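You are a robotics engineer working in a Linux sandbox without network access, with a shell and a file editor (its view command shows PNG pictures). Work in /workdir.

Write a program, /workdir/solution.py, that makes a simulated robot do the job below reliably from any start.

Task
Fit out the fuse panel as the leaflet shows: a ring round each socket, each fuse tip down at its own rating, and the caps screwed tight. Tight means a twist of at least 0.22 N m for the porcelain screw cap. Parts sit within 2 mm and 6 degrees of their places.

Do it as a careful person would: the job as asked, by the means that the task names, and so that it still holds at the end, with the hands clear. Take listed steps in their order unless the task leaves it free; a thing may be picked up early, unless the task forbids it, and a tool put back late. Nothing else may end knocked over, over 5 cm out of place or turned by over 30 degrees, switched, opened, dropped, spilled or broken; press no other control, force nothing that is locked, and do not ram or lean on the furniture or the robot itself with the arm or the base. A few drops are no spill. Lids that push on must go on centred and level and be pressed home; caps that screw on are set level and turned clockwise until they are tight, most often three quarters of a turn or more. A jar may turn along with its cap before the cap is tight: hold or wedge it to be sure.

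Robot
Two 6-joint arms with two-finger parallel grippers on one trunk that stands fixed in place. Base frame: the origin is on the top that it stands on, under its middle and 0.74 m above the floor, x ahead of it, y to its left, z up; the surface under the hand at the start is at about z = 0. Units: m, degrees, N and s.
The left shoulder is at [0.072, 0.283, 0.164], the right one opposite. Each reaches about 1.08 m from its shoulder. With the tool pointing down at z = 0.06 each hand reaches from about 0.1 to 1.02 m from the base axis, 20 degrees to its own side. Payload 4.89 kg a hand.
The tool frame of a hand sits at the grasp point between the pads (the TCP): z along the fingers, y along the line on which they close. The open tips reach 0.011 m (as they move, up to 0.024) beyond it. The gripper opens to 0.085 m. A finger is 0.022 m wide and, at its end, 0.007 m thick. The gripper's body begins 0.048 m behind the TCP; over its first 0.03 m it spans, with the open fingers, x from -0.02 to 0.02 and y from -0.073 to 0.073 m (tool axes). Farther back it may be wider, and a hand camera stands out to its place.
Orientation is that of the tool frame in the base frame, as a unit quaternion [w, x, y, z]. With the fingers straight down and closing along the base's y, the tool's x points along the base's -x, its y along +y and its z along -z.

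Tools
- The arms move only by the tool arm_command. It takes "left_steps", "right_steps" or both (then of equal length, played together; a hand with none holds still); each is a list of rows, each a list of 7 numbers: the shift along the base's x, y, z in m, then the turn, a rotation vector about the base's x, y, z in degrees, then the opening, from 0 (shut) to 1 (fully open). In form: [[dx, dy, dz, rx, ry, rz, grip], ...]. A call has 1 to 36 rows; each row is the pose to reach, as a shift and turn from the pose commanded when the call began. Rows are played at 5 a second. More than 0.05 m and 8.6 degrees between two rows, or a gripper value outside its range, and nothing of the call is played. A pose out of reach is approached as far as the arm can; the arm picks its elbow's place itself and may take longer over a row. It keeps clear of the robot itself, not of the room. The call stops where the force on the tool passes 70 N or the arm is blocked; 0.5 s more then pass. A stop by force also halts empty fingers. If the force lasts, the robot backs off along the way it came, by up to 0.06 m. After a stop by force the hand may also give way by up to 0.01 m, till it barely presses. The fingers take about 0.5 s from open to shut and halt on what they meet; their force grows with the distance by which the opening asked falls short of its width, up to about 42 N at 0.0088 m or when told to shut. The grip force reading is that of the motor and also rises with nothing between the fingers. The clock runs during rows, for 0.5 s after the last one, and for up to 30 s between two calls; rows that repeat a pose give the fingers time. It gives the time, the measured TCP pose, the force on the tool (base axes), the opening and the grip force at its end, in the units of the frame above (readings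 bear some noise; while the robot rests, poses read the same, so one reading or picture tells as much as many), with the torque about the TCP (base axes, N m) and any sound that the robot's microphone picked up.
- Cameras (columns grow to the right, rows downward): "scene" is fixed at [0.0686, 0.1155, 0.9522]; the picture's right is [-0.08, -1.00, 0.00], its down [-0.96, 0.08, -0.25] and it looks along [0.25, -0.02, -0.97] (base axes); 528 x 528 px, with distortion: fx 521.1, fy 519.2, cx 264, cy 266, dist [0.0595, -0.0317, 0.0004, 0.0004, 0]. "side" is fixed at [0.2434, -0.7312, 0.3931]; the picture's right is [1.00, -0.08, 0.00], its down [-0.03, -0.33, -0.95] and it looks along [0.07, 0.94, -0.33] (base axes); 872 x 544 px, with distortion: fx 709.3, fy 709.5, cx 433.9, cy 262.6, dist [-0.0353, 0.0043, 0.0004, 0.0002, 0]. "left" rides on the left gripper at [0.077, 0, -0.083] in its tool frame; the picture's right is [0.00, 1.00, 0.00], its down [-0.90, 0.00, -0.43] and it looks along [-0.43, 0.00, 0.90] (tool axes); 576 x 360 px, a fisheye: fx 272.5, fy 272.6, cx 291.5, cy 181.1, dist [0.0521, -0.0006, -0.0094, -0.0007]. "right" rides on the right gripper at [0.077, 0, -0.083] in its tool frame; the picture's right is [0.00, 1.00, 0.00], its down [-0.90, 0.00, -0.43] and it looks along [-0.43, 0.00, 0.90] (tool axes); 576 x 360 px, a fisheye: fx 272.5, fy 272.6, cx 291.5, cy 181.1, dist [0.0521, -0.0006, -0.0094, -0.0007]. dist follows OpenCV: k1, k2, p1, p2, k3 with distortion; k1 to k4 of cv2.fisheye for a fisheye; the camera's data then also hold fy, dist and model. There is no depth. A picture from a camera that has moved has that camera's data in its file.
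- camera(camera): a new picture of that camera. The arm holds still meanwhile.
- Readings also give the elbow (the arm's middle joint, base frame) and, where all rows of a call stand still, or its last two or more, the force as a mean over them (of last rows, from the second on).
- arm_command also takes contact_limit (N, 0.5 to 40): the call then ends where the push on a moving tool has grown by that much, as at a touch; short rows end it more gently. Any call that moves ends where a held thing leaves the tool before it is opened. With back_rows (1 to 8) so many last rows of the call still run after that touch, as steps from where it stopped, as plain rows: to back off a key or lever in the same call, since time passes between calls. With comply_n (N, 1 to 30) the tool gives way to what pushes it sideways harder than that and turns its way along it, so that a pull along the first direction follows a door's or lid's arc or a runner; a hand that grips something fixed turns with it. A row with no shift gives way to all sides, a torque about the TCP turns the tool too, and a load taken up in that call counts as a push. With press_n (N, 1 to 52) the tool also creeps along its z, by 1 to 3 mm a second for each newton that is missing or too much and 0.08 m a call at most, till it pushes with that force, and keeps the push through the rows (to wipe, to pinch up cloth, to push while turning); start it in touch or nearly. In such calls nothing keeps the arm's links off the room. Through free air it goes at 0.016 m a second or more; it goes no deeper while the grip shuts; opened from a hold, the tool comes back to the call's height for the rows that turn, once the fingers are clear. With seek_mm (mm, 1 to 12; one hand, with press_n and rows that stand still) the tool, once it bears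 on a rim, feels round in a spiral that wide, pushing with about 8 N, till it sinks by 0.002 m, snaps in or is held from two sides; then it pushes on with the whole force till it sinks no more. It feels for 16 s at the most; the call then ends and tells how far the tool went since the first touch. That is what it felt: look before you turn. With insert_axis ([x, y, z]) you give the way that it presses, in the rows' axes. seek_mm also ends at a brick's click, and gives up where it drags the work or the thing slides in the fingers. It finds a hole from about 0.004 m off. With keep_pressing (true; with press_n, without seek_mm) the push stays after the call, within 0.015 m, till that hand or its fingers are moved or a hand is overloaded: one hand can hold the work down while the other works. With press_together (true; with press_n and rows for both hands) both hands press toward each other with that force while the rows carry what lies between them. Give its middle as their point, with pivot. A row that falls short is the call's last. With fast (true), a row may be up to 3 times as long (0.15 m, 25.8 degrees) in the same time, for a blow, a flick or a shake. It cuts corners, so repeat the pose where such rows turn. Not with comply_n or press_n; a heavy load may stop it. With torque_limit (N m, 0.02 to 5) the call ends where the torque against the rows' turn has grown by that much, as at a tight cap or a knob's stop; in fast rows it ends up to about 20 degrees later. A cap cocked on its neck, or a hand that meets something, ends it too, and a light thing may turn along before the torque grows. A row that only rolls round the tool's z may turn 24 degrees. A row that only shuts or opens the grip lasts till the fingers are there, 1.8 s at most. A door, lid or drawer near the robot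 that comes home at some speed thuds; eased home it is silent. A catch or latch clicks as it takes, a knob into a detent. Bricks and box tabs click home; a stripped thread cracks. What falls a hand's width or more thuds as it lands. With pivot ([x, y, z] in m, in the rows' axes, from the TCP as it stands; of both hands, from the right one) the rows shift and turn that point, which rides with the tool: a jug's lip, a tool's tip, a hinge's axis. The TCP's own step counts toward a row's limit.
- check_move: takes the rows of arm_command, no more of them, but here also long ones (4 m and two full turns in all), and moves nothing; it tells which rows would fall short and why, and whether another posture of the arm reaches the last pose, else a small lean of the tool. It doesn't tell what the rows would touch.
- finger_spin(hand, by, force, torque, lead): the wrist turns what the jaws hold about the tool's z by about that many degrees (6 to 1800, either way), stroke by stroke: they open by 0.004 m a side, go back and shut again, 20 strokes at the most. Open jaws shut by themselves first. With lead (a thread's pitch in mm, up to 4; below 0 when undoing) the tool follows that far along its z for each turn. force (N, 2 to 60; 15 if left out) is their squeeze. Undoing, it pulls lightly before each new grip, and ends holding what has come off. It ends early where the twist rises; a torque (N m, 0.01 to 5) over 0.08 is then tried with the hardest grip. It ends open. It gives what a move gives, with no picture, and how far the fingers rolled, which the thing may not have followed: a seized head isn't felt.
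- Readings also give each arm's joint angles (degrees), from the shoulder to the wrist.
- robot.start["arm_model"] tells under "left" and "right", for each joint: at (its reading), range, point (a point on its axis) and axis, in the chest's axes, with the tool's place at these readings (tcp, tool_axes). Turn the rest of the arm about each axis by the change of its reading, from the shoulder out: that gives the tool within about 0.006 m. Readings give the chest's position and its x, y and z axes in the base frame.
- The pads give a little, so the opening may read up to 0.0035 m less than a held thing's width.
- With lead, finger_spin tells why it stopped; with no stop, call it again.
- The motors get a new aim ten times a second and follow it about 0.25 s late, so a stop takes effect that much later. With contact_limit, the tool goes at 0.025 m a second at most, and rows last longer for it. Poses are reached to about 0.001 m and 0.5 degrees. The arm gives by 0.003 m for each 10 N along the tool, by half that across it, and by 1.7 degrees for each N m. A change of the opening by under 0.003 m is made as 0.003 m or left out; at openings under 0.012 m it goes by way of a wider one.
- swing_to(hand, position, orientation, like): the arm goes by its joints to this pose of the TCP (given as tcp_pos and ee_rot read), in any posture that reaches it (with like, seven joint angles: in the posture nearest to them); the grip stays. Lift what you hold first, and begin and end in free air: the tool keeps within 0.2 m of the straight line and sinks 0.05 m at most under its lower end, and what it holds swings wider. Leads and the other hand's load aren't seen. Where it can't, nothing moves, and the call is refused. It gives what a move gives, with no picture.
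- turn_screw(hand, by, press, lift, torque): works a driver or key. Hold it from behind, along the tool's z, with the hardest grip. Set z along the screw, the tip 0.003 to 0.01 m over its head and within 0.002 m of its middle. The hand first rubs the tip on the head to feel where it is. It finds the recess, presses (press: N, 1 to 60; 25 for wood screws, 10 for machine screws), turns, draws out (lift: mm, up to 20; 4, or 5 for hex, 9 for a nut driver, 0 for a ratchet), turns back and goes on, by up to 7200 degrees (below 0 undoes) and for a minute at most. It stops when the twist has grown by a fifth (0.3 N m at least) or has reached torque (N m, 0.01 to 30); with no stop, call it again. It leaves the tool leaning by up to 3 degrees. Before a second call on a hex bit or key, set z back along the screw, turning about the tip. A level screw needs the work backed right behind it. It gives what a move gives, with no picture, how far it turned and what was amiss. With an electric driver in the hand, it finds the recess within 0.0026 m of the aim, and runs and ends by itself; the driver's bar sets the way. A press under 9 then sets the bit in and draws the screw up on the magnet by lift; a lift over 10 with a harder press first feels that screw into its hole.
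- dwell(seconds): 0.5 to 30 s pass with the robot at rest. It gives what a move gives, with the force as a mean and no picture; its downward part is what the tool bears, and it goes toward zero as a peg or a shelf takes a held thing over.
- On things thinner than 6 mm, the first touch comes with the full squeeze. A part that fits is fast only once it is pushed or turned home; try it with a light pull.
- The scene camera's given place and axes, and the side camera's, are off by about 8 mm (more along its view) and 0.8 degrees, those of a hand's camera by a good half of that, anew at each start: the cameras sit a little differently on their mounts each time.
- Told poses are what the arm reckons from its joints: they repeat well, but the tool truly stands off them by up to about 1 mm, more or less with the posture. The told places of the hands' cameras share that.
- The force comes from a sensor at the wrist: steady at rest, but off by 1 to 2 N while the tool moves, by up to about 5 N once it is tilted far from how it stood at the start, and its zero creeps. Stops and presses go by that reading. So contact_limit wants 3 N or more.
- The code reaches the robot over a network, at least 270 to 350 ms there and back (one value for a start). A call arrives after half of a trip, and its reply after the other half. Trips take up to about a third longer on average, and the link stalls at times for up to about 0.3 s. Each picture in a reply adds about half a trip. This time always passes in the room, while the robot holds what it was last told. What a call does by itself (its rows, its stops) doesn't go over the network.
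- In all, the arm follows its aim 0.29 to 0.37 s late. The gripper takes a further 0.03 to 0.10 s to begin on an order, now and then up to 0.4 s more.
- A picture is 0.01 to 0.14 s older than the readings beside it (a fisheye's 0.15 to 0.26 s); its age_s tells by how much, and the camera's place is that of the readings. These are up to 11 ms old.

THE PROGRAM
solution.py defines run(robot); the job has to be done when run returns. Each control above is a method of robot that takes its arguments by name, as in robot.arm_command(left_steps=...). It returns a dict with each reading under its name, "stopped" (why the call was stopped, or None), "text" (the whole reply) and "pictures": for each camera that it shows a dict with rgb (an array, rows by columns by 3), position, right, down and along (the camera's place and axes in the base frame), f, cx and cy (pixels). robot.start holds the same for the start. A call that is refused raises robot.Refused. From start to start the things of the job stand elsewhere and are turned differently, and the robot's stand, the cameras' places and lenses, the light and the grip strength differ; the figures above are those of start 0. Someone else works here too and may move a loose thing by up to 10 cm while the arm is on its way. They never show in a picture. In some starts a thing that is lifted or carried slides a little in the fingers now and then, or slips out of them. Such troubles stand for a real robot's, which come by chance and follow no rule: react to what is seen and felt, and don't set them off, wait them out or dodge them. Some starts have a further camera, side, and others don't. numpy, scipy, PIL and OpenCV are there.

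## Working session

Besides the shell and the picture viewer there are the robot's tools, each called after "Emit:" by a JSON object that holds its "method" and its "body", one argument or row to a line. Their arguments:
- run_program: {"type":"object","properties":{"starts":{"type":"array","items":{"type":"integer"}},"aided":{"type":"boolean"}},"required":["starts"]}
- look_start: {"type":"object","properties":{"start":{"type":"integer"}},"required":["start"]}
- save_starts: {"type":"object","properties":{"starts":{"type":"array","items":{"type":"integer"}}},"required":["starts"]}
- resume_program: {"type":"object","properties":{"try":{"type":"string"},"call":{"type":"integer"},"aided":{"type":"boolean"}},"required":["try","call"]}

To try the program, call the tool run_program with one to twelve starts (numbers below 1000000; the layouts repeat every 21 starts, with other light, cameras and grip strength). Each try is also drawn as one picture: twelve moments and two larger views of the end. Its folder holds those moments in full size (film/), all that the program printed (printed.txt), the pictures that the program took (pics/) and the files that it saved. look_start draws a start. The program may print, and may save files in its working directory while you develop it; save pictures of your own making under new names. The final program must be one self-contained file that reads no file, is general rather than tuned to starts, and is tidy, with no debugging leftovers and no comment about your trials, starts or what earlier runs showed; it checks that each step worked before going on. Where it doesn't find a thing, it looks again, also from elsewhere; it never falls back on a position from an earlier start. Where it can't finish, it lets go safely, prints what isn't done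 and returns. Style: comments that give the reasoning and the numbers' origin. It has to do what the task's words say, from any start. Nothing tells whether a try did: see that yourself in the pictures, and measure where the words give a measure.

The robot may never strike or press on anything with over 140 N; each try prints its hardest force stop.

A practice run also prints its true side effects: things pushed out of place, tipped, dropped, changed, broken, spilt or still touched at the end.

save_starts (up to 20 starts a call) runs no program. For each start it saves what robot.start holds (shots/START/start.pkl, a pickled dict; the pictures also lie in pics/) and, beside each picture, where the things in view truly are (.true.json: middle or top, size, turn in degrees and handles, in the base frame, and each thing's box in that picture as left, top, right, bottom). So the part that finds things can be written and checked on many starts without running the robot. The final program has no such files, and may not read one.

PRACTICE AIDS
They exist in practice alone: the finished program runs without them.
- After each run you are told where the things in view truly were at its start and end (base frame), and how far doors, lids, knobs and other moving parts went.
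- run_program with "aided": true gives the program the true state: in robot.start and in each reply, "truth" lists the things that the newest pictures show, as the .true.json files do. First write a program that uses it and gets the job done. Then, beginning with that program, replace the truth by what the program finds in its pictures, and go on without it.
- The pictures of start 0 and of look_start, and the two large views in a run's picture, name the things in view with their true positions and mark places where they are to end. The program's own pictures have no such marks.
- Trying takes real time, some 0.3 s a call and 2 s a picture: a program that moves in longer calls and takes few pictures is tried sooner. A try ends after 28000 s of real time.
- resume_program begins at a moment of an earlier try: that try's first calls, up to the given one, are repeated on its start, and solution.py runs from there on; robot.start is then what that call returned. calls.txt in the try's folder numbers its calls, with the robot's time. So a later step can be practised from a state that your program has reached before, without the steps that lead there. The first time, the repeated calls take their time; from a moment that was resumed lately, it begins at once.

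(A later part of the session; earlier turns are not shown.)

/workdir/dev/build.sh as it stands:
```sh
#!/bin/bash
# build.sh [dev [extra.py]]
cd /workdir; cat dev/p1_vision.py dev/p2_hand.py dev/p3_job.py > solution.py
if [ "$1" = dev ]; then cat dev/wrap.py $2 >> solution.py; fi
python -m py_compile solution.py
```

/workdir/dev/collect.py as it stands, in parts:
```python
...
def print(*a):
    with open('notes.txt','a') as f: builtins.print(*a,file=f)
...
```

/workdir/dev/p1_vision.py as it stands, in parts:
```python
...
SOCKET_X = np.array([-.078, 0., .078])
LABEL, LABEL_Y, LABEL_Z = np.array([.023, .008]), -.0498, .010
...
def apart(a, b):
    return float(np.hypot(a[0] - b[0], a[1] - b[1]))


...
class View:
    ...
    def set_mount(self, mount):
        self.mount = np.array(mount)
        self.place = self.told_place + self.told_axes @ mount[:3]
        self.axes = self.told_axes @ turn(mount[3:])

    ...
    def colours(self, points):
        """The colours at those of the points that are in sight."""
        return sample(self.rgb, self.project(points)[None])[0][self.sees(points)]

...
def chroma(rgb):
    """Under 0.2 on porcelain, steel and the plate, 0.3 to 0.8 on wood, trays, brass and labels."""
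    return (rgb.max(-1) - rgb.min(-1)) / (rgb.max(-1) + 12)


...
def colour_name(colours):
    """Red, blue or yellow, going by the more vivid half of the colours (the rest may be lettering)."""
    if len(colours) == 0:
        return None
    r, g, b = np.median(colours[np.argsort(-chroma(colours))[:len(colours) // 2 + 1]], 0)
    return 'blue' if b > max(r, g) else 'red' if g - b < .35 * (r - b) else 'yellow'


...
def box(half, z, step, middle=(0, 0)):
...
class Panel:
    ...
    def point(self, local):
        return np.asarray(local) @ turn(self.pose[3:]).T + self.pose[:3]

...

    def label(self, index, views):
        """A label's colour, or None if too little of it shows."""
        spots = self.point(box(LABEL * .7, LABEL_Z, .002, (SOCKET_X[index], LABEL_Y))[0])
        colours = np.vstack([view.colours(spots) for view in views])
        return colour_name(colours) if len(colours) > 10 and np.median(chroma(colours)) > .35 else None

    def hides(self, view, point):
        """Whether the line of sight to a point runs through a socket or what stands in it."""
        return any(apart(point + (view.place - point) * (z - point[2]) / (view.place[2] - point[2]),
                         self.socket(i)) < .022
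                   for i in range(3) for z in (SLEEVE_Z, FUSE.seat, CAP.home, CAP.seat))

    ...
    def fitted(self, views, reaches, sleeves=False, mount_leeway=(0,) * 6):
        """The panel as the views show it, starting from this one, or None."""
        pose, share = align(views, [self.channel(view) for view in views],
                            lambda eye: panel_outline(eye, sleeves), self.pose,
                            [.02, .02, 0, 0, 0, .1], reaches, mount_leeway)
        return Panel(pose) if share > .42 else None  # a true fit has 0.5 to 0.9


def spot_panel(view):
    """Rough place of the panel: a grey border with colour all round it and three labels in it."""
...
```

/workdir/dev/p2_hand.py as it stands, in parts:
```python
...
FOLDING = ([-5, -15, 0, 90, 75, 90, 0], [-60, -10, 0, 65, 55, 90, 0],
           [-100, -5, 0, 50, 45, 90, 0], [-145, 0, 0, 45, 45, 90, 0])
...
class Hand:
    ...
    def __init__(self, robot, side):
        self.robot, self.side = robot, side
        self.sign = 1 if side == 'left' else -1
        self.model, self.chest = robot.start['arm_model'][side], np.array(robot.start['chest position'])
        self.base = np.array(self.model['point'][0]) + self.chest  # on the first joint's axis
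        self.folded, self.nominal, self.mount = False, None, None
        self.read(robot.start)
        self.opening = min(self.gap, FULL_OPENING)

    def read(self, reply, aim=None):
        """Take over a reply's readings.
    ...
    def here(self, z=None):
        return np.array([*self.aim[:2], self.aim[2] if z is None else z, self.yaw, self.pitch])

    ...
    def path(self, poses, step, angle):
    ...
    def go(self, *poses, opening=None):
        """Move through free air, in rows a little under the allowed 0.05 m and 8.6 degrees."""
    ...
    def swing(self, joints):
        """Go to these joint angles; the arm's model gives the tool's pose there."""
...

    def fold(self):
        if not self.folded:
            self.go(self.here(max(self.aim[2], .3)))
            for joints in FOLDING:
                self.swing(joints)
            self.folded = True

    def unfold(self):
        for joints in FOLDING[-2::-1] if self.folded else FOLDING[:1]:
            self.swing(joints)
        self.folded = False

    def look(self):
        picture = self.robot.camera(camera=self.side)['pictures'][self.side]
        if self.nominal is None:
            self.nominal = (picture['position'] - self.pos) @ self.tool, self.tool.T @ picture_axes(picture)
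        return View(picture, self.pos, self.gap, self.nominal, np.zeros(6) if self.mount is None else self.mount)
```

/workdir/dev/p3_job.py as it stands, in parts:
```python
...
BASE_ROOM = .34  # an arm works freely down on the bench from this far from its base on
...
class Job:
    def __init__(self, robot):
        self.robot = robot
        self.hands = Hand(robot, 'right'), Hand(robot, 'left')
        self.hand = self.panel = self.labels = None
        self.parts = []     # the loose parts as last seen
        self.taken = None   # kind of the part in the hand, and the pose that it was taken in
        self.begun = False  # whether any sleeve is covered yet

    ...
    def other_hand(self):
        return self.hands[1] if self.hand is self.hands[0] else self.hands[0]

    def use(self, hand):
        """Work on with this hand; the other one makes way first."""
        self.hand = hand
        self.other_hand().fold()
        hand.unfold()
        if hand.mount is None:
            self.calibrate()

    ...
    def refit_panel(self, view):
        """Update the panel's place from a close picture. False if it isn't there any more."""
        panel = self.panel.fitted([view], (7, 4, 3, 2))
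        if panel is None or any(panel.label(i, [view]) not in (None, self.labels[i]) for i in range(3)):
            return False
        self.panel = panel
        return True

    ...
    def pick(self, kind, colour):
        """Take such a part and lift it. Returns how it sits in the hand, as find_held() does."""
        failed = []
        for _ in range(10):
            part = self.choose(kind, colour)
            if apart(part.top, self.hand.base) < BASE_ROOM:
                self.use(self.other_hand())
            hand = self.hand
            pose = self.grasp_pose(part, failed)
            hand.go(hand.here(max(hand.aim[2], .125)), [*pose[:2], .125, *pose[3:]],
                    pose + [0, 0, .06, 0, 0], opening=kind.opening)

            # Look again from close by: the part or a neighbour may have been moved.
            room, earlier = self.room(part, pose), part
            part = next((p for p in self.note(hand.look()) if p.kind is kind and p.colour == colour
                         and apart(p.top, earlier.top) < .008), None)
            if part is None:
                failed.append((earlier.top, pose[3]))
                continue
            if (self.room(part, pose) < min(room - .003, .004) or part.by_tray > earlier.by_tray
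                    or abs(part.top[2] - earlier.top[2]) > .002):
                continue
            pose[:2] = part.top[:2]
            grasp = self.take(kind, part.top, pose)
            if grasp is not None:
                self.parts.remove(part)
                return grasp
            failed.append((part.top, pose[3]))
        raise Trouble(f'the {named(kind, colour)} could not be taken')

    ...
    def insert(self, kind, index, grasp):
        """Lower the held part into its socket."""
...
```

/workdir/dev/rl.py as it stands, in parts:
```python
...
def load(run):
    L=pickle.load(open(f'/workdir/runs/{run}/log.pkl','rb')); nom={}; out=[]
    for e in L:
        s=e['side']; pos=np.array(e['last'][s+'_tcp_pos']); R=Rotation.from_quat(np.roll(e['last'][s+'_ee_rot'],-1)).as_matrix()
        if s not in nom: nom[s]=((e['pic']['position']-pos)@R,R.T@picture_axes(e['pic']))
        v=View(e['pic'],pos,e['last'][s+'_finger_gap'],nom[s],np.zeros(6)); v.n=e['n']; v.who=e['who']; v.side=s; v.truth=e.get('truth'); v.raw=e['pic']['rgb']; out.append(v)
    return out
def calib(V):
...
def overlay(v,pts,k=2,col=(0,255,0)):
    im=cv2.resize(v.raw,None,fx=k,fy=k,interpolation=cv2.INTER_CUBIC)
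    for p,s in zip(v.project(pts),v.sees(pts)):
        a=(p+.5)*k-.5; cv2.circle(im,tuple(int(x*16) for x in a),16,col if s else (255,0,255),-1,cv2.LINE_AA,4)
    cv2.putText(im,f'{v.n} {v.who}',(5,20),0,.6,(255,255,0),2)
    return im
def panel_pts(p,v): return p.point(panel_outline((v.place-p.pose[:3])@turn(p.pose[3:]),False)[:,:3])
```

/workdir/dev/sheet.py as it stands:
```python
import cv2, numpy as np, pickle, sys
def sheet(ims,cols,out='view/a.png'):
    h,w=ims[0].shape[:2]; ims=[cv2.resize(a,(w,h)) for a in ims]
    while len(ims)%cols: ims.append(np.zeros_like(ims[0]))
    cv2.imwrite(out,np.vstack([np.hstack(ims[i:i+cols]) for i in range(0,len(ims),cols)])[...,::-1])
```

Emit:
{"method": "run_program", "body": {
  "starts": [3,4,5,6,7,8,10,46]
}}

```text
start 3: the program ran to its end; ended at 189 s after 104 calls; force stops 0; side effects: none; picture: runs/014_start3/film.png
truly, at the start (base frame, m): fuse panel middle [0.284, 0.045, 0.027], turned 176.0 degrees; porcelain ring middle [0.185, 0.329, 0.01], turned 17.0 degrees; ten amp fuse middle [0.311, 0.194, 0.029], turned -90.0 degrees; porcelain ring middle [0.311, 0.266, 0.014], turned -90.0 degrees; twenty amp fuse middle [0.381, 0.194, 0.029], turned -90.0 degrees; porcelain ring middle [0.381, 0.266, 0.014], turned -90.0 degrees; twenty-five amp fuse middle [0.241, 0.194, 0.029], turned -90.0 degrees; porcelain screw cap middle [0.245, -0.181, 0.025], turned 83.0 degrees; porcelain screw cap middle [0.315, -0.189, 0.025], turned 83.0 degrees; porcelain screw cap middle [0.384, -0.197, 0.025], turned 83.0 degrees; box of crimp lugs middle [0.738, -0.015, 0.2], turned -91.0 degrees; fuse panel leaflet middle [0.552, 0.009, 0.133], turned -93.0 degrees; box of crimp lugs middle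 [0.738, -0.016, 0.16], turned -90.0 degrees; box of terminals middle [0.748, -0.169, 0.215], turned -90.0 degrees; box of wood screws middle [0.733, 0.126, 0.17], turned -91.0 degrees; box of terminals middle [0.748, -0.167, 0.165], turned -91.0 degrees
truly, at the end (base frame, m): fuse panel middle [0.284, 0.045, 0.027], turned 176.0 degrees; porcelain ring middle [0.185, 0.329, 0.01], turned 17.0 degrees; ten amp fuse middle [0.311, 0.194, 0.029], turned -90.0 degrees; porcelain ring middle [0.311, 0.266, 0.014], turned -90.0 degrees; twenty amp fuse middle [0.381, 0.194, 0.029], turned -90.0 degrees; porcelain ring middle [0.381, 0.266, 0.014], turned -90.0 degrees; twenty-five amp fuse middle [0.241, 0.194, 0.029], turned -90.0 degrees; porcelain screw cap middle [0.245, -0.181, 0.025], turned 83.0 degrees; porcelain screw cap middle [0.315, -0.189, 0.025], turned 83.0 degrees; porcelain screw cap middle [0.384, -0.197, 0.025], turned 83.0 degrees; fuse cap tray middle [0.315, -0.189, 0.006], turned -97.0 degrees
Giving up: the panel was not found.
Not done: ring in socket 1, ring in socket 2, ring in socket 3, fuse in socket 1, fuse in socket 2, fuse in socket 3, cap in socket 1, cap in socket 2, cap in socket 3

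start 4: the program ran to its end; ended at 190 s after 104 calls; force stops 0; side effects: none; picture: runs/014_start4/film.png
truly, at the start (base frame, m): fuse panel middle [0.283, 0.025, 0.027], turned -161.0 degrees; porcelain ring middle [0.241, 0.266, 0.014], turned -90.0 degrees; ten amp fuse middle [0.311, 0.194, 0.029], turned -90.0 degrees; porcelain ring middle [0.311, 0.266, 0.014], turned -90.0 degrees; twenty amp fuse middle [0.381, 0.194, 0.029], turned -90.0 degrees; porcelain ring middle [0.381, 0.266, 0.014], turned -90.0 degrees; twenty-five amp fuse middle [0.241, 0.194, 0.029], turned -90.0 degrees; porcelain screw cap middle [0.24, -0.241, 0.025], turned 101.0 degrees; porcelain screw cap middle [0.308, -0.227, 0.025], turned 101.0 degrees; porcelain screw cap middle [0.377, -0.214, 0.025], turned 101.0 degrees; box of wood screws middle [0.733, 0.544, 0.23], turned -91.0 degrees; box of crimp lugs middle [0.738, 0.417, 0.16], turned -91.0 degrees; box of terminals middle [0.748, -0.169, 0.215], turned -90.0 degrees; box of wood screws middle [0.733, 0.545, 0.17], turned -90.0 degrees; box of terminals middle [0.748, -0.167, 0.165], turned -91.0 degrees; fuse panel leaflet middle [0.562, 0.008, 0.133], turned -92.0 degrees
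truly, at the end (base frame, m): fuse panel middle [0.283, 0.025, 0.027], turned -161.0 degrees; porcelain ring middle [0.241, 0.266, 0.014], turned -90.0 degrees; ten amp fuse middle [0.311, 0.194, 0.029], turned -90.0 degrees; porcelain ring middle [0.311, 0.266, 0.014], turned -90.0 degrees; twenty amp fuse middle [0.381, 0.194, 0.029], turned -90.0 degrees; porcelain ring middle [0.381, 0.266, 0.014], turned -90.0 degrees; twenty-five amp fuse middle [0.241, 0.194, 0.029], turned -90.0 degrees; porcelain screw cap middle [0.24, -0.241, 0.025], turned 101.0 degrees; porcelain screw cap middle [0.308, -0.227, 0.025], turned 101.0 degrees; porcelain screw cap middle [0.377, -0.214, 0.025], turned 101.0 degrees; fuse cap tray middle [0.308, -0.227, 0.006], turned -79.0 degrees
Giving up: the panel was not found.
Not done: ring in socket 1, ring in socket 2, ring in socket 3, fuse in socket 1, fuse in socket 2, fuse in socket 3, cap in socket 1, cap in socket 2, cap in socket 3

start 5: the program ran to its end; ended at 547 s after 208 calls; force stops 0; side effects: none; picture: runs/014_start5/film.png
truly, at the start (base frame, m): fuse panel middle [0.272, -0.028, 0.027], turned -149.0 degrees; porcelain ring middle [0.172, 0.264, 0.01], turned 15.0 degrees; ten amp fuse middle [0.311, 0.194, 0.029], turned -90.0 degrees; porcelain ring middle [0.311, 0.266, 0.014], turned -90.0 degrees; twenty amp fuse middle [0.381, 0.194, 0.029], turned -90.0 degrees; porcelain ring middle [0.381, 0.266, 0.014], turned -90.0 degrees; twenty-five amp fuse middle [0.241, 0.194, 0.029], turned -90.0 degrees; porcelain screw cap middle [0.229, -0.24, 0.025], turned 94.0 degrees; porcelain screw cap middle [0.299, -0.235, 0.025], turned 94.0 degrees; porcelain screw cap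 middle [0.369, -0.23, 0.025], turned 94.0 degrees; box of terminals middle [0.748, 0.265, 0.165], turned -89.0 degrees; box of crimp lugs middle [0.738, 0.417, 0.16], turned -91.0 degrees; fuse panel leaflet middle [0.563, -0.033, 0.133], turned -90.0 degrees; box of terminals middle [0.748, -0.169, 0.215], turned -90.0 degrees; box of terminals middle [0.748, -0.167, 0.165], turned -91.0 degrees; box of crimp lugs middle [0.738, -0.015, 0.2], turned -91.0 degrees
truly, at the end (base frame, m): fuse panel middle [0.27, -0.026, 0.027], turned -149.0 degrees; porcelain ring middle [0.337, 0.013, 0.042], turned -85.0 degrees; ten amp fuse middle [0.337, 0.014, 0.041], turned -75.0 degrees; porcelain ring middle [0.271, -0.026, 0.042], turned -90.0 degrees; twenty amp fuse middle [0.27, -0.026, 0.041], turned -73.0 degrees; porcelain ring middle [0.204, -0.066, 0.042], turned 23.0 degrees; twenty-five amp fuse middle [0.203, -0.066, 0.041], turned -75.0 degrees; porcelain screw cap middle [0.337, 0.014, 0.063], turned 131.0 degrees; porcelain screw cap middle [0.27, -0.026, 0.063], turned 133.0 degrees; porcelain screw cap middle [0.203, -0.066, 0.063], turned 131.0 degrees; fuse cap tray middle [0.299, -0.235, 0.006], turned -86.0 degrees; fuse panel leaflet middle [0.563, -0.033, 0.133], turned -90.0 degrees; fuse tray middle [0.311, 0.23, 0.014], turned -90.0 degrees
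All three sockets have their ring, their fuse and a tight cap.

start 6: the program ran to its end; ended at 582 s after 346 calls; force stops 0; side effects: none; picture: runs/014_start6/film.png
truly, at the start (base frame, m): fuse panel middle [0.28, -0.02, 0.027], turned 35.0 degrees; porcelain ring middle [0.152, 0.24, 0.01], turned -82.0 degrees; ten amp fuse middle [0.311, 0.194, 0.029], turned -90.0 degrees; porcelain ring middle [0.311, 0.266, 0.014], turned -90.0 degrees; twenty amp fuse middle [0.381, 0.194, 0.029], turned -90.0 degrees; porcelain ring middle [0.381, 0.266, 0.014], turned -90.0 degrees; twenty-five amp fuse middle [0.241, 0.194, 0.029], turned -90.0 degrees; porcelain screw cap middle [0.228, -0.246, 0.025], turned 98.0 degrees; porcelain screw cap middle [0.297, -0.236, 0.025], turned 98.0 degrees; porcelain screw cap middle [0.366, -0.227, 0.025], turned 98.0 degrees; box of wood screws middle [0.733, 0.544, 0.23], turned -91.0 degrees; box of wood screws middle [0.733, 0.545, 0.17], turned -90.0 degrees; box of crimp lugs middle [0.738, 0.417, 0.16], turned -91.0 degrees; box of terminals middle [0.748, -0.169, 0.215], turned -90.0 degrees; box of wood screws middle [0.817, 0.546, 0.23], turned -90.0 degrees; box of terminals middle [0.748, -0.167, 0.165], turned -91.0 degrees
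truly, at the end (base frame, m): fuse panel middle [0.279, -0.021, 0.027], turned 36.0 degrees; porcelain ring middle [0.215, -0.067, 0.042], turned -70.0 degrees; ten amp fuse middle [0.215, -0.066, 0.041], turned -68.0 degrees; porcelain ring middle [0.279, -0.02, 0.042], turned -85.0 degrees; twenty amp fuse middle [0.279, -0.021, 0.041], turned -69.0 degrees; porcelain ring middle [0.342, 0.025, 0.042], turned -84.0 degrees; twenty-five amp fuse middle [0.341, 0.025, 0.041], turned -68.0 degrees; porcelain screw cap middle [0.23, -0.241, 0.025], turned 97.0 degrees; porcelain screw cap middle [0.299, -0.231, 0.025], turned 97.0 degrees; porcelain screw cap middle [0.366, -0.227, 0.025], turned 98.0 degrees; fuse cap tray middle [0.297, -0.236, 0.006], turned -82.0 degrees; fuse panel leaflet middle [0.557, -0.014, 0.133], turned -92.0 degrees
Socket 1: the panel was not found.
Socket 1: the cap could not be lined up with its socket.
Socket 1: the cap could not be lined up with its socket.
Socket 1: the cap could not be lined up with its socket.
Socket 1: the cap could not be lined up with its socket.
Giving up: the cap could not be fitted.
Not done: cap in socket 1, cap in socket 2, cap in socket 3

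start 7: the program ran to its end; ended at 138 s after 77 calls; force stops 0; side effects: none; picture: runs/014_start7/film.png
truly, at the start (base frame, m): fuse panel middle [0.292, 0.041, 0.027], turned -14.0 degrees; porcelain ring middle [0.145, 0.259, 0.01], turned 93.0 degrees; ten amp fuse middle [0.311, 0.194, 0.029], turned -90.0 degrees; porcelain ring middle [0.311, 0.266, 0.014], turned -90.0 degrees; twenty amp fuse middle [0.381, 0.194, 0.029], turned -90.0 degrees; porcelain ring middle [0.381, 0.266, 0.014], turned -90.0 degrees; twenty-five amp fuse middle [0.241, 0.194, 0.029], turned -90.0 degrees; porcelain screw cap middle [0.228, -0.206, 0.025], turned 98.0 degrees; porcelain screw cap middle [0.297, -0.197, 0.025], turned 98.0 degrees; porcelain screw cap middle [0.366, -0.188, 0.025], turned 98.0 degrees; box of wood screws middle [0.733, 0.544, 0.23], turned -91.0 degrees; box of wood screws middle [0.733, 0.545, 0.17], turned -90.0 degrees; box of terminals middle [0.748, -0.169, 0.215], turned -90.0 degrees; box of crimp lugs middle [0.738, -0.015, 0.2], turned -91.0 degrees; box of crimp lugs middle [0.738, 0.417, 0.16], turned -91.0 degrees; box of terminals middle [0.748, -0.167, 0.165], turned -91.0 degrees
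truly, at the end (base frame, m): fuse panel middle [0.292, 0.041, 0.027], turned -14.0 degrees; porcelain ring middle [0.145, 0.259, 0.01], turned 93.0 degrees; ten amp fuse middle [0.311, 0.194, 0.029], turned -90.0 degrees; porcelain ring middle [0.311, 0.266, 0.014], turned -90.0 degrees; twenty amp fuse middle [0.381, 0.194, 0.029], turned -90.0 degrees; porcelain ring middle [0.381, 0.266, 0.014], turned -90.0 degrees; twenty-five amp fuse middle [0.241, 0.194, 0.029], turned -90.0 degrees; porcelain screw cap middle [0.228, -0.206, 0.025], turned 98.0 degrees; porcelain screw cap middle [0.297, -0.197, 0.025], turned 98.0 degrees; porcelain screw cap middle [0.366, -0.188, 0.025], turned 98.0 degrees; fuse cap tray middle [0.297, -0.197, 0.006], turned -82.0 degrees
Giving up: the panel was not found.
Not done: ring in socket 1, ring in socket 2, ring in socket 3, fuse in socket 1, fuse in socket 2, fuse in socket 3, cap in socket 1, cap in socket 2, cap in socket 3

start 8: the program ran to its end; ended at 684 s after 438 calls; force stops 0; side effects: none; picture: runs/014_start8/film.png
truly, at the start (base frame, m): fuse panel middle [0.209, -0.006, 0.027], turned 23.0 degrees; porcelain ring middle [0.253, 0.345, 0.01], turned -179.0 degrees; ten amp fuse middle [0.311, 0.194, 0.029], turned -90.0 degrees; porcelain ring middle [0.311, 0.266, 0.014], turned -90.0 degrees; twenty amp fuse middle [0.381, 0.194, 0.029], turned -90.0 degrees; porcelain ring middle [0.381, 0.266, 0.014], turned -90.0 degrees; twenty-five amp fuse middle [0.241, 0.194, 0.029], turned -90.0 degrees; porcelain screw cap middle [0.236, -0.208, 0.025], turned 87.0 degrees; porcelain screw cap middle [0.306, -0.212, 0.025], turned 87.0 degrees; porcelain screw cap middle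 [0.376, -0.216, 0.025], turned 87.0 degrees; box of crimp lugs middle [0.738, -0.015, 0.2], turned -91.0 degrees; fuse panel leaflet middle [0.554, -0.108, 0.133], turned -88.0 degrees; box of crimp lugs middle [0.738, -0.016, 0.16], turned -90.0 degrees; box of terminals middle [0.748, -0.169, 0.215], turned -90.0 degrees; box of terminals middle [0.748, -0.167, 0.165], turned -91.0 degrees; box of wood screws middle [0.733, 0.126, 0.17], turned -91.0 degrees
truly, at the end (base frame, m): fuse panel middle [0.209, -0.006, 0.027], turned 23.0 degrees; porcelain ring middle [0.137, -0.036, 0.042], turned -176.0 degrees; ten amp fuse middle [0.137, -0.037, 0.041], turned -83.0 degrees; porcelain ring middle [0.21, -0.006, 0.042], turned -98.0 degrees; twenty amp fuse middle [0.209, -0.007, 0.041], turned -82.0 degrees; porcelain ring middle [0.281, 0.023, 0.042], turned -98.0 degrees; twenty-five amp fuse middle [0.281, 0.024, 0.041], turned -82.0 degrees; porcelain screw cap middle [0.236, -0.208, 0.025], turned 87.0 degrees; porcelain screw cap middle [0.306, -0.212, 0.025], turned 87.0 degrees; porcelain screw cap middle [0.376, -0.216, 0.025], turned 87.0 degrees; fuse cap tray middle [0.306, -0.212, 0.006], turned -93.0 degrees; fuse panel leaflet middle [0.554, -0.108, 0.133], turned -88.0 degrees
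Socket 1: the panel was not found.
Socket 1: the cap could not be taken.
Socket 1: the cap could not be taken.
Socket 1: the cap could not be taken.
Socket 1: the cap could not be taken.
Giving up: the cap could not be fitted.
Not done: cap in socket 1, cap in socket 2, cap in socket 3

start 10: the program ran to its end; ended at 185 s after 104 calls; force stops 0; side effects: none; picture: runs/014_start10/film.png
truly, at the start (base frame, m): fuse panel middle [0.294, -0.026, 0.027], turned 142.0 degrees; porcelain ring middle [0.153, 0.325, 0.01], turned -73.0 degrees; ten amp fuse middle [0.311, 0.194, 0.029], turned -90.0 degrees; porcelain ring middle [0.311, 0.266, 0.014], turned -90.0 degrees; twenty amp fuse middle [0.381, 0.194, 0.029], turned -90.0 degrees; porcelain ring middle [0.381, 0.266, 0.014], turned -90.0 degrees; twenty-five amp fuse middle [0.241, 0.194, 0.029], turned -90.0 degrees; porcelain screw cap middle [0.233, -0.232, 0.025], turned 95.0 degrees; porcelain screw cap middle [0.303, -0.226, 0.025], turned 95.0 degrees; porcelain screw cap middle [0.373, -0.22, 0.025], turned 95.0 degrees; box of terminals middle [0.748, -0.169, 0.215], turned -90.0 degrees; fuse panel leaflet middle [0.555, -0.02, 0.133], turned -91.0 degrees; box of terminals middle [0.748, -0.167, 0.165], turned -91.0 degrees; box of crimp lugs middle [0.738, 0.417, 0.16], turned -91.0 degrees; box of crimp lugs middle [0.738, -0.015, 0.2], turned -91.0 degrees; box of crimp lugs middle [0.738, -0.016, 0.16], turned -90.0 degrees
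truly, at the end (base frame, m): fuse panel middle [0.294, -0.026, 0.027], turned 142.0 degrees; porcelain ring middle [0.153, 0.325, 0.01], turned -73.0 degrees; ten amp fuse middle [0.311, 0.194, 0.029], turned -90.0 degrees; porcelain ring middle [0.311, 0.266, 0.014], turned -90.0 degrees; twenty amp fuse middle [0.381, 0.194, 0.029], turned -90.0 degrees; porcelain ring middle [0.381, 0.266, 0.014], turned -90.0 degrees; twenty-five amp fuse middle [0.241, 0.194, 0.029], turned -90.0 degrees; porcelain screw cap middle [0.233, -0.232, 0.025], turned 95.0 degrees; porcelain screw cap middle [0.303, -0.226, 0.025], turned 95.0 degrees; porcelain screw cap middle [0.373, -0.22, 0.025], turned 95.0 degrees; fuse cap tray middle [0.303, -0.226, 0.006], turned -85.0 degrees; fuse panel leaflet middle [0.555, -0.02, 0.133], turned -91.0 degrees
Giving up: the panel was not found.
Not done: ring in socket 1, ring in socket 2, ring in socket 3, fuse in socket 1, fuse in socket 2, fuse in socket 3, cap in socket 1, cap in socket 2, cap in socket 3

start 46: the program ran to its end; ended at 171 s after 95 calls; force stops 0; side effects: none; picture: runs/014_start46/film.png
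truly, at the start (base frame, m): fuse panel middle [0.283, 0.025, 0.027], turned -161.0 degrees; porcelain ring middle [0.241, 0.266, 0.014], turned -90.0 degrees; ten amp fuse middle [0.311, 0.194, 0.029], turned -90.0 degrees; porcelain ring middle [0.311, 0.266, 0.014], turned -90.0 degrees; twenty amp fuse middle [0.381, 0.194, 0.029], turned -90.0 degrees; porcelain ring middle [0.381, 0.266, 0.014], turned -90.0 degrees; twenty-five amp fuse middle [0.241, 0.194, 0.029], turned -90.0 degrees; porcelain screw cap middle [0.24, -0.241, 0.025], turned 101.0 degrees; porcelain screw cap middle [0.308, -0.227, 0.025], turned 101.0 degrees; porcelain screw cap middle [0.377, -0.214, 0.025], turned 101.0 degrees; box of wood screws middle [0.733, 0.544, 0.23], turned -91.0 degrees; box of crimp lugs middle [0.738, 0.417, 0.16], turned -91.0 degrees; box of crimp lugs middle [0.738, -0.015, 0.2], turned -91.0 degrees; box of terminals middle [0.748, -0.169, 0.215], turned -90.0 degrees; box of wood screws middle [0.733, 0.545, 0.17], turned -90.0 degrees; box of terminals middle [0.748, 0.265, 0.165], turned -89.0 degrees
truly, at the end (base frame, m): fuse panel middle [0.283, 0.025, 0.027], turned -161.0 degrees; porcelain ring middle [0.241, 0.266, 0.014], turned -90.0 degrees; ten amp fuse middle [0.311, 0.194, 0.029], turned -90.0 degrees; porcelain ring middle [0.311, 0.266, 0.014], turned -90.0 degrees; twenty amp fuse middle [0.381, 0.194, 0.029], turned -90.0 degrees; porcelain ring middle [0.381, 0.266, 0.014], turned -90.0 degrees; twenty-five amp fuse middle [0.241, 0.194, 0.029], turned -90.0 degrees; porcelain screw cap middle [0.24, -0.241, 0.025], turned 101.0 degrees; porcelain screw cap middle [0.308, -0.227, 0.025], turned 101.0 degrees; porcelain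 screw cap middle [0.377, -0.214, 0.025], turned 101.0 degrees; fuse cap tray middle [0.308, -0.227, 0.006], turned -79.0 degrees
Giving up: the panel was not found.
Not done: ring in socket 1, ring in socket 2, ring in socket 3, fuse in socket 1, fuse in socket 2, fuse in socket 3, cap in socket 1, cap in socket 2, cap in socket 3
```

```bash
cd /workdir && cat > /tmp/a.py <<'E'
import sys; sys.path.insert(0,"/workdir/dev")
from rl import *
def q(p,i,views):
    spots = p.point(box(LABEL * .7, LABEL_Z, .002, (SOCKET_X[i], LABEL_Y))[0]); c=np.vstack([v.colours(spots) for v in views])
    return (len(c),np.percentile(chroma(c),[25,50,75]).round(2).tolist(),colour_name(c)) if len(c) else None
for run in ['014_start3','014_start4','014_start7','014_start10','014_start5']:
    V=load(run); c=V[:4]
    p=spot_panel(c[0]).fitted([c[0]],(12,8,5,3,2),mount_leeway=(0,0,.006,.01,.01,0)); c[0].set_mount(np.zeros(6))
    p=p.fitted(c,(20,14,9,6,4,3,3),True,(.003,.003,.006,.006,.006,.006))
    print(run,[q(p,i,c) for i in range(3)])
ims=[]
for run in ['012_start0','012_start3']:
  V=load(run); pan=calib(V)
  for v in V:
    if v.n in(62,127,192,204):
        p=pan[v.side].fitted([v],(7,4,3,2)); print(run,v.n,[q(p,i,[v]) for i in range(3)]); ims.append(overlay(v,panel_pts(p,v),1))
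sheet(ims[:6],2)
E
python /tmp/a.py
```

```text
014_start3 [(168, [0.42, 0.51, 0.6], 'red'), (168, [0.19, 0.31, 0.44], 'blue'), (168, [0.59, 0.64, 0.67], 'yellow')]
014_start4 [(168, [0.41, 0.5, 0.59], 'red'), (168, [0.23, 0.3, 0.42], 'blue'), (168, [0.57, 0.6, 0.63], 'yellow')]
014_start7 [(168, [0.4, 0.49, 0.6], 'red'), (168, [0.22, 0.3, 0.42], 'blue'), (168, [0.71, 0.74, 0.77], 'yellow')]
014_start10 [(147, [0.44, 0.54, 0.62], 'red'), (168, [0.19, 0.29, 0.39], 'blue'), (149, [0.63, 0.65, 0.68], 'yellow')]
014_start5 [(168, [0.34, 0.44, 0.56], 'red'), (168, [0.29, 0.4, 0.53], 'blue'), (168, [0.55, 0.6, 0.63], 'yellow')]
012_start0 62 [(40, [0.31, 0.46, 0.53], 'red'), (29, [0.02, 0.03, 0.09], 'yellow'), (42, [0.68, 0.71, 0.74], 'yellow')]
012_start0 127 [(14, [0.48, 0.52, 0.59], 'red'), (5, [0.14, 0.15, 0.15], 'yellow'), (42, [0.69, 0.71, 0.74], 'yellow')]
012_start0 204 [None, (42, [0.23, 0.42, 0.55], 'blue'), (42, [0.61, 0.64, 0.66], 'yellow')]
012_start3 62 [(15, [0.47, 0.52, 0.61], 'red'), (7, [0.09, 0.11, 0.14], 'yellow'), (42, [0.68, 0.72, 0.75], 'yellow')]
012_start3 127 [None, None, (42, [0.7, 0.72, 0.74], 'yellow')]
012_start3 192 [(7, [0.51, 0.53, 0.56], 'red'), (2, [0.18, 0.19, 0.19], 'yellow'), (42, [0.7, 0.73, 0.75], 'yellow')]
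012_start3 204 [None, (42, [0.11, 0.13, 0.16], 'yellow'), (42, [0.62, 0.7, 0.73], 'yellow')]
```

View /workdir/view/a.png

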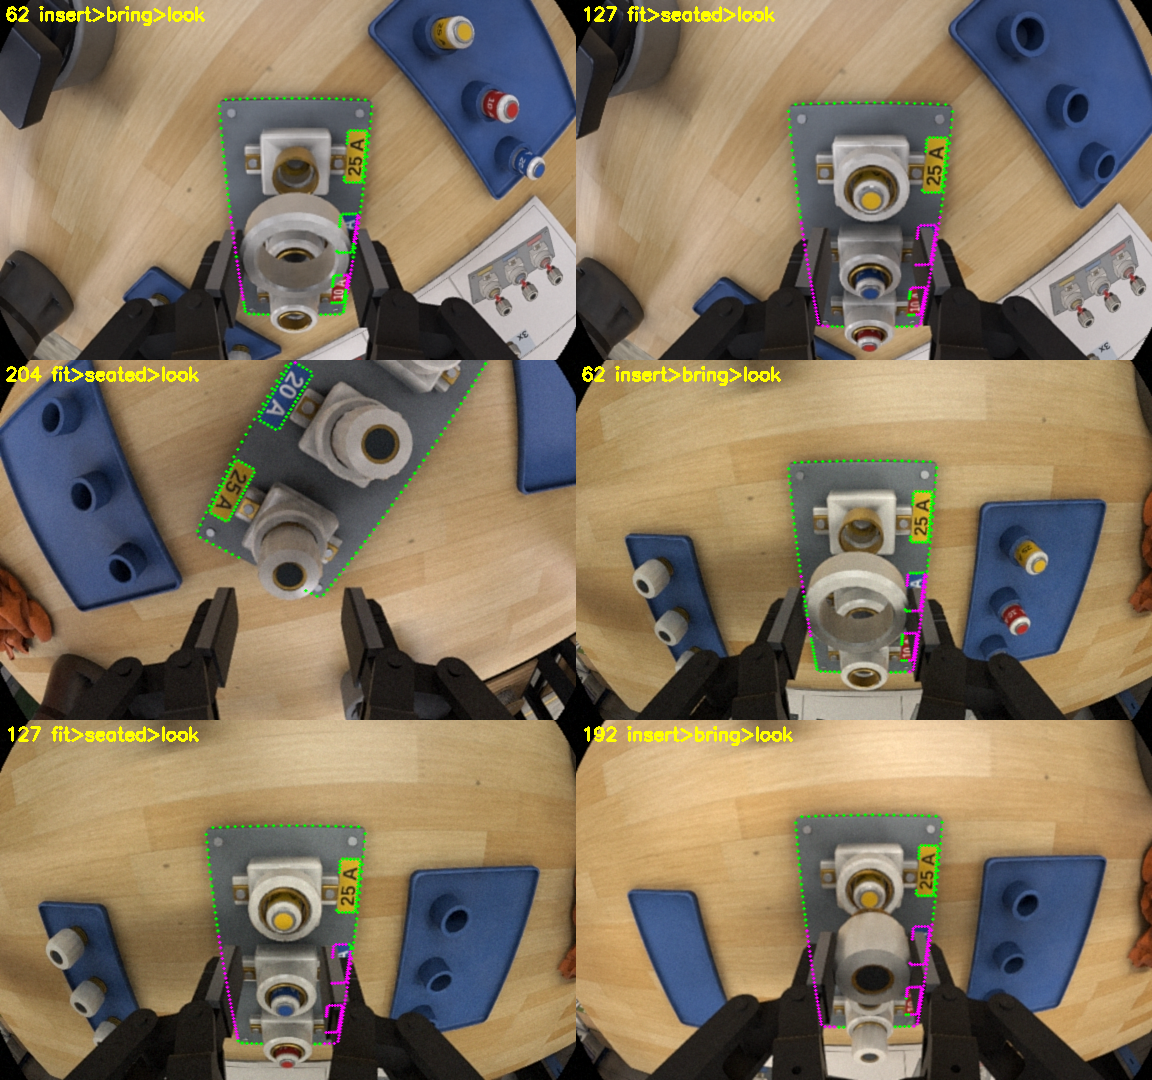

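```bash
cd /workdir && python - <<'E'
p='dev/p1_vision.py'; s=open(p).read()
old=s[s.index("    def label(self, index, views):"):s.index("    def hides(self, view, point):")]
new='''    def label(self, index, views, vivid=0.):
        """A label's colour; None unless a quarter of it, between the lettering, is that vivid."""
        spots = self.point(box(LABEL * .7, LABEL_Z, .002, (SOCKET_X[index], LABEL_Y))[0])
        colours = np.vstack([view.colours(spots) for view in views])
        return colour_name(colours) if len(colours) > 10 and np.percentile(chroma(colours), 75) > vivid else None

'''
s=s.replace(old,new); open(p,'w').write(s)
p='dev/p2_hand.py'; s=open(p).read()
s=s.replace("self.folded, self.nominal, self.mount = False, None, None","self.posture = 'start'  # later 'folded' or 'ready'\n        self.nominal = self.mount = None")
old=s[s.index("    def fold(self):"):s.index("    def look(self):")]
new='''    def fold(self):
        if self.posture != 'folded':
            self.go(self.here(max(self.aim[2], .3)))
            for joints in FOLDING:
                self.swing(joints)
            self.posture = 'folded'

    def unfold(self):
        for joints in {'start': FOLDING[:1], 'folded': FOLDING[-2::-1], 'ready': ()}[self.posture]:
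            self.swing(joints)
        self.posture = 'ready'

'''
s=s.replace(old,new); open(p,'w').write(s)
p='dev/p3_job.py'; s=open(p).read()
s=s.replace('''        if panel is None or any(panel.label(i, [view]) not in (None, self.labels[i]) for i in range(3)):
''','''        # A label that is hidden behind the held part or a finger looks dull, and doesn't count.
        if panel is None or any(panel.label(i, [view], .3) not in (None, self.labels[i]) for i in range(3)):
''')
s=s.replace('''            if apart(part.top, self.hand.base) < BASE_ROOM:
                self.use(self.other_hand())
''','''            self.use(self.hand if apart(part.top, self.hand.base) > BASE_ROOM else self.other_hand())
''')
s=s.replace('''        self.hand = hand
        self.other_hand().fold()
        hand.unfold()
''','''        self.hands[hand is self.hands[0]].fold()
        hand.unfold()
        self.hand = hand
''').replace("self.hand = self.panel = self.labels = None","self.hand = self.hands[0]\n        self.panel = self.labels = None")
open(p,'w').write(s)
E
dev/build.sh dev
```

```text
(no output)
```

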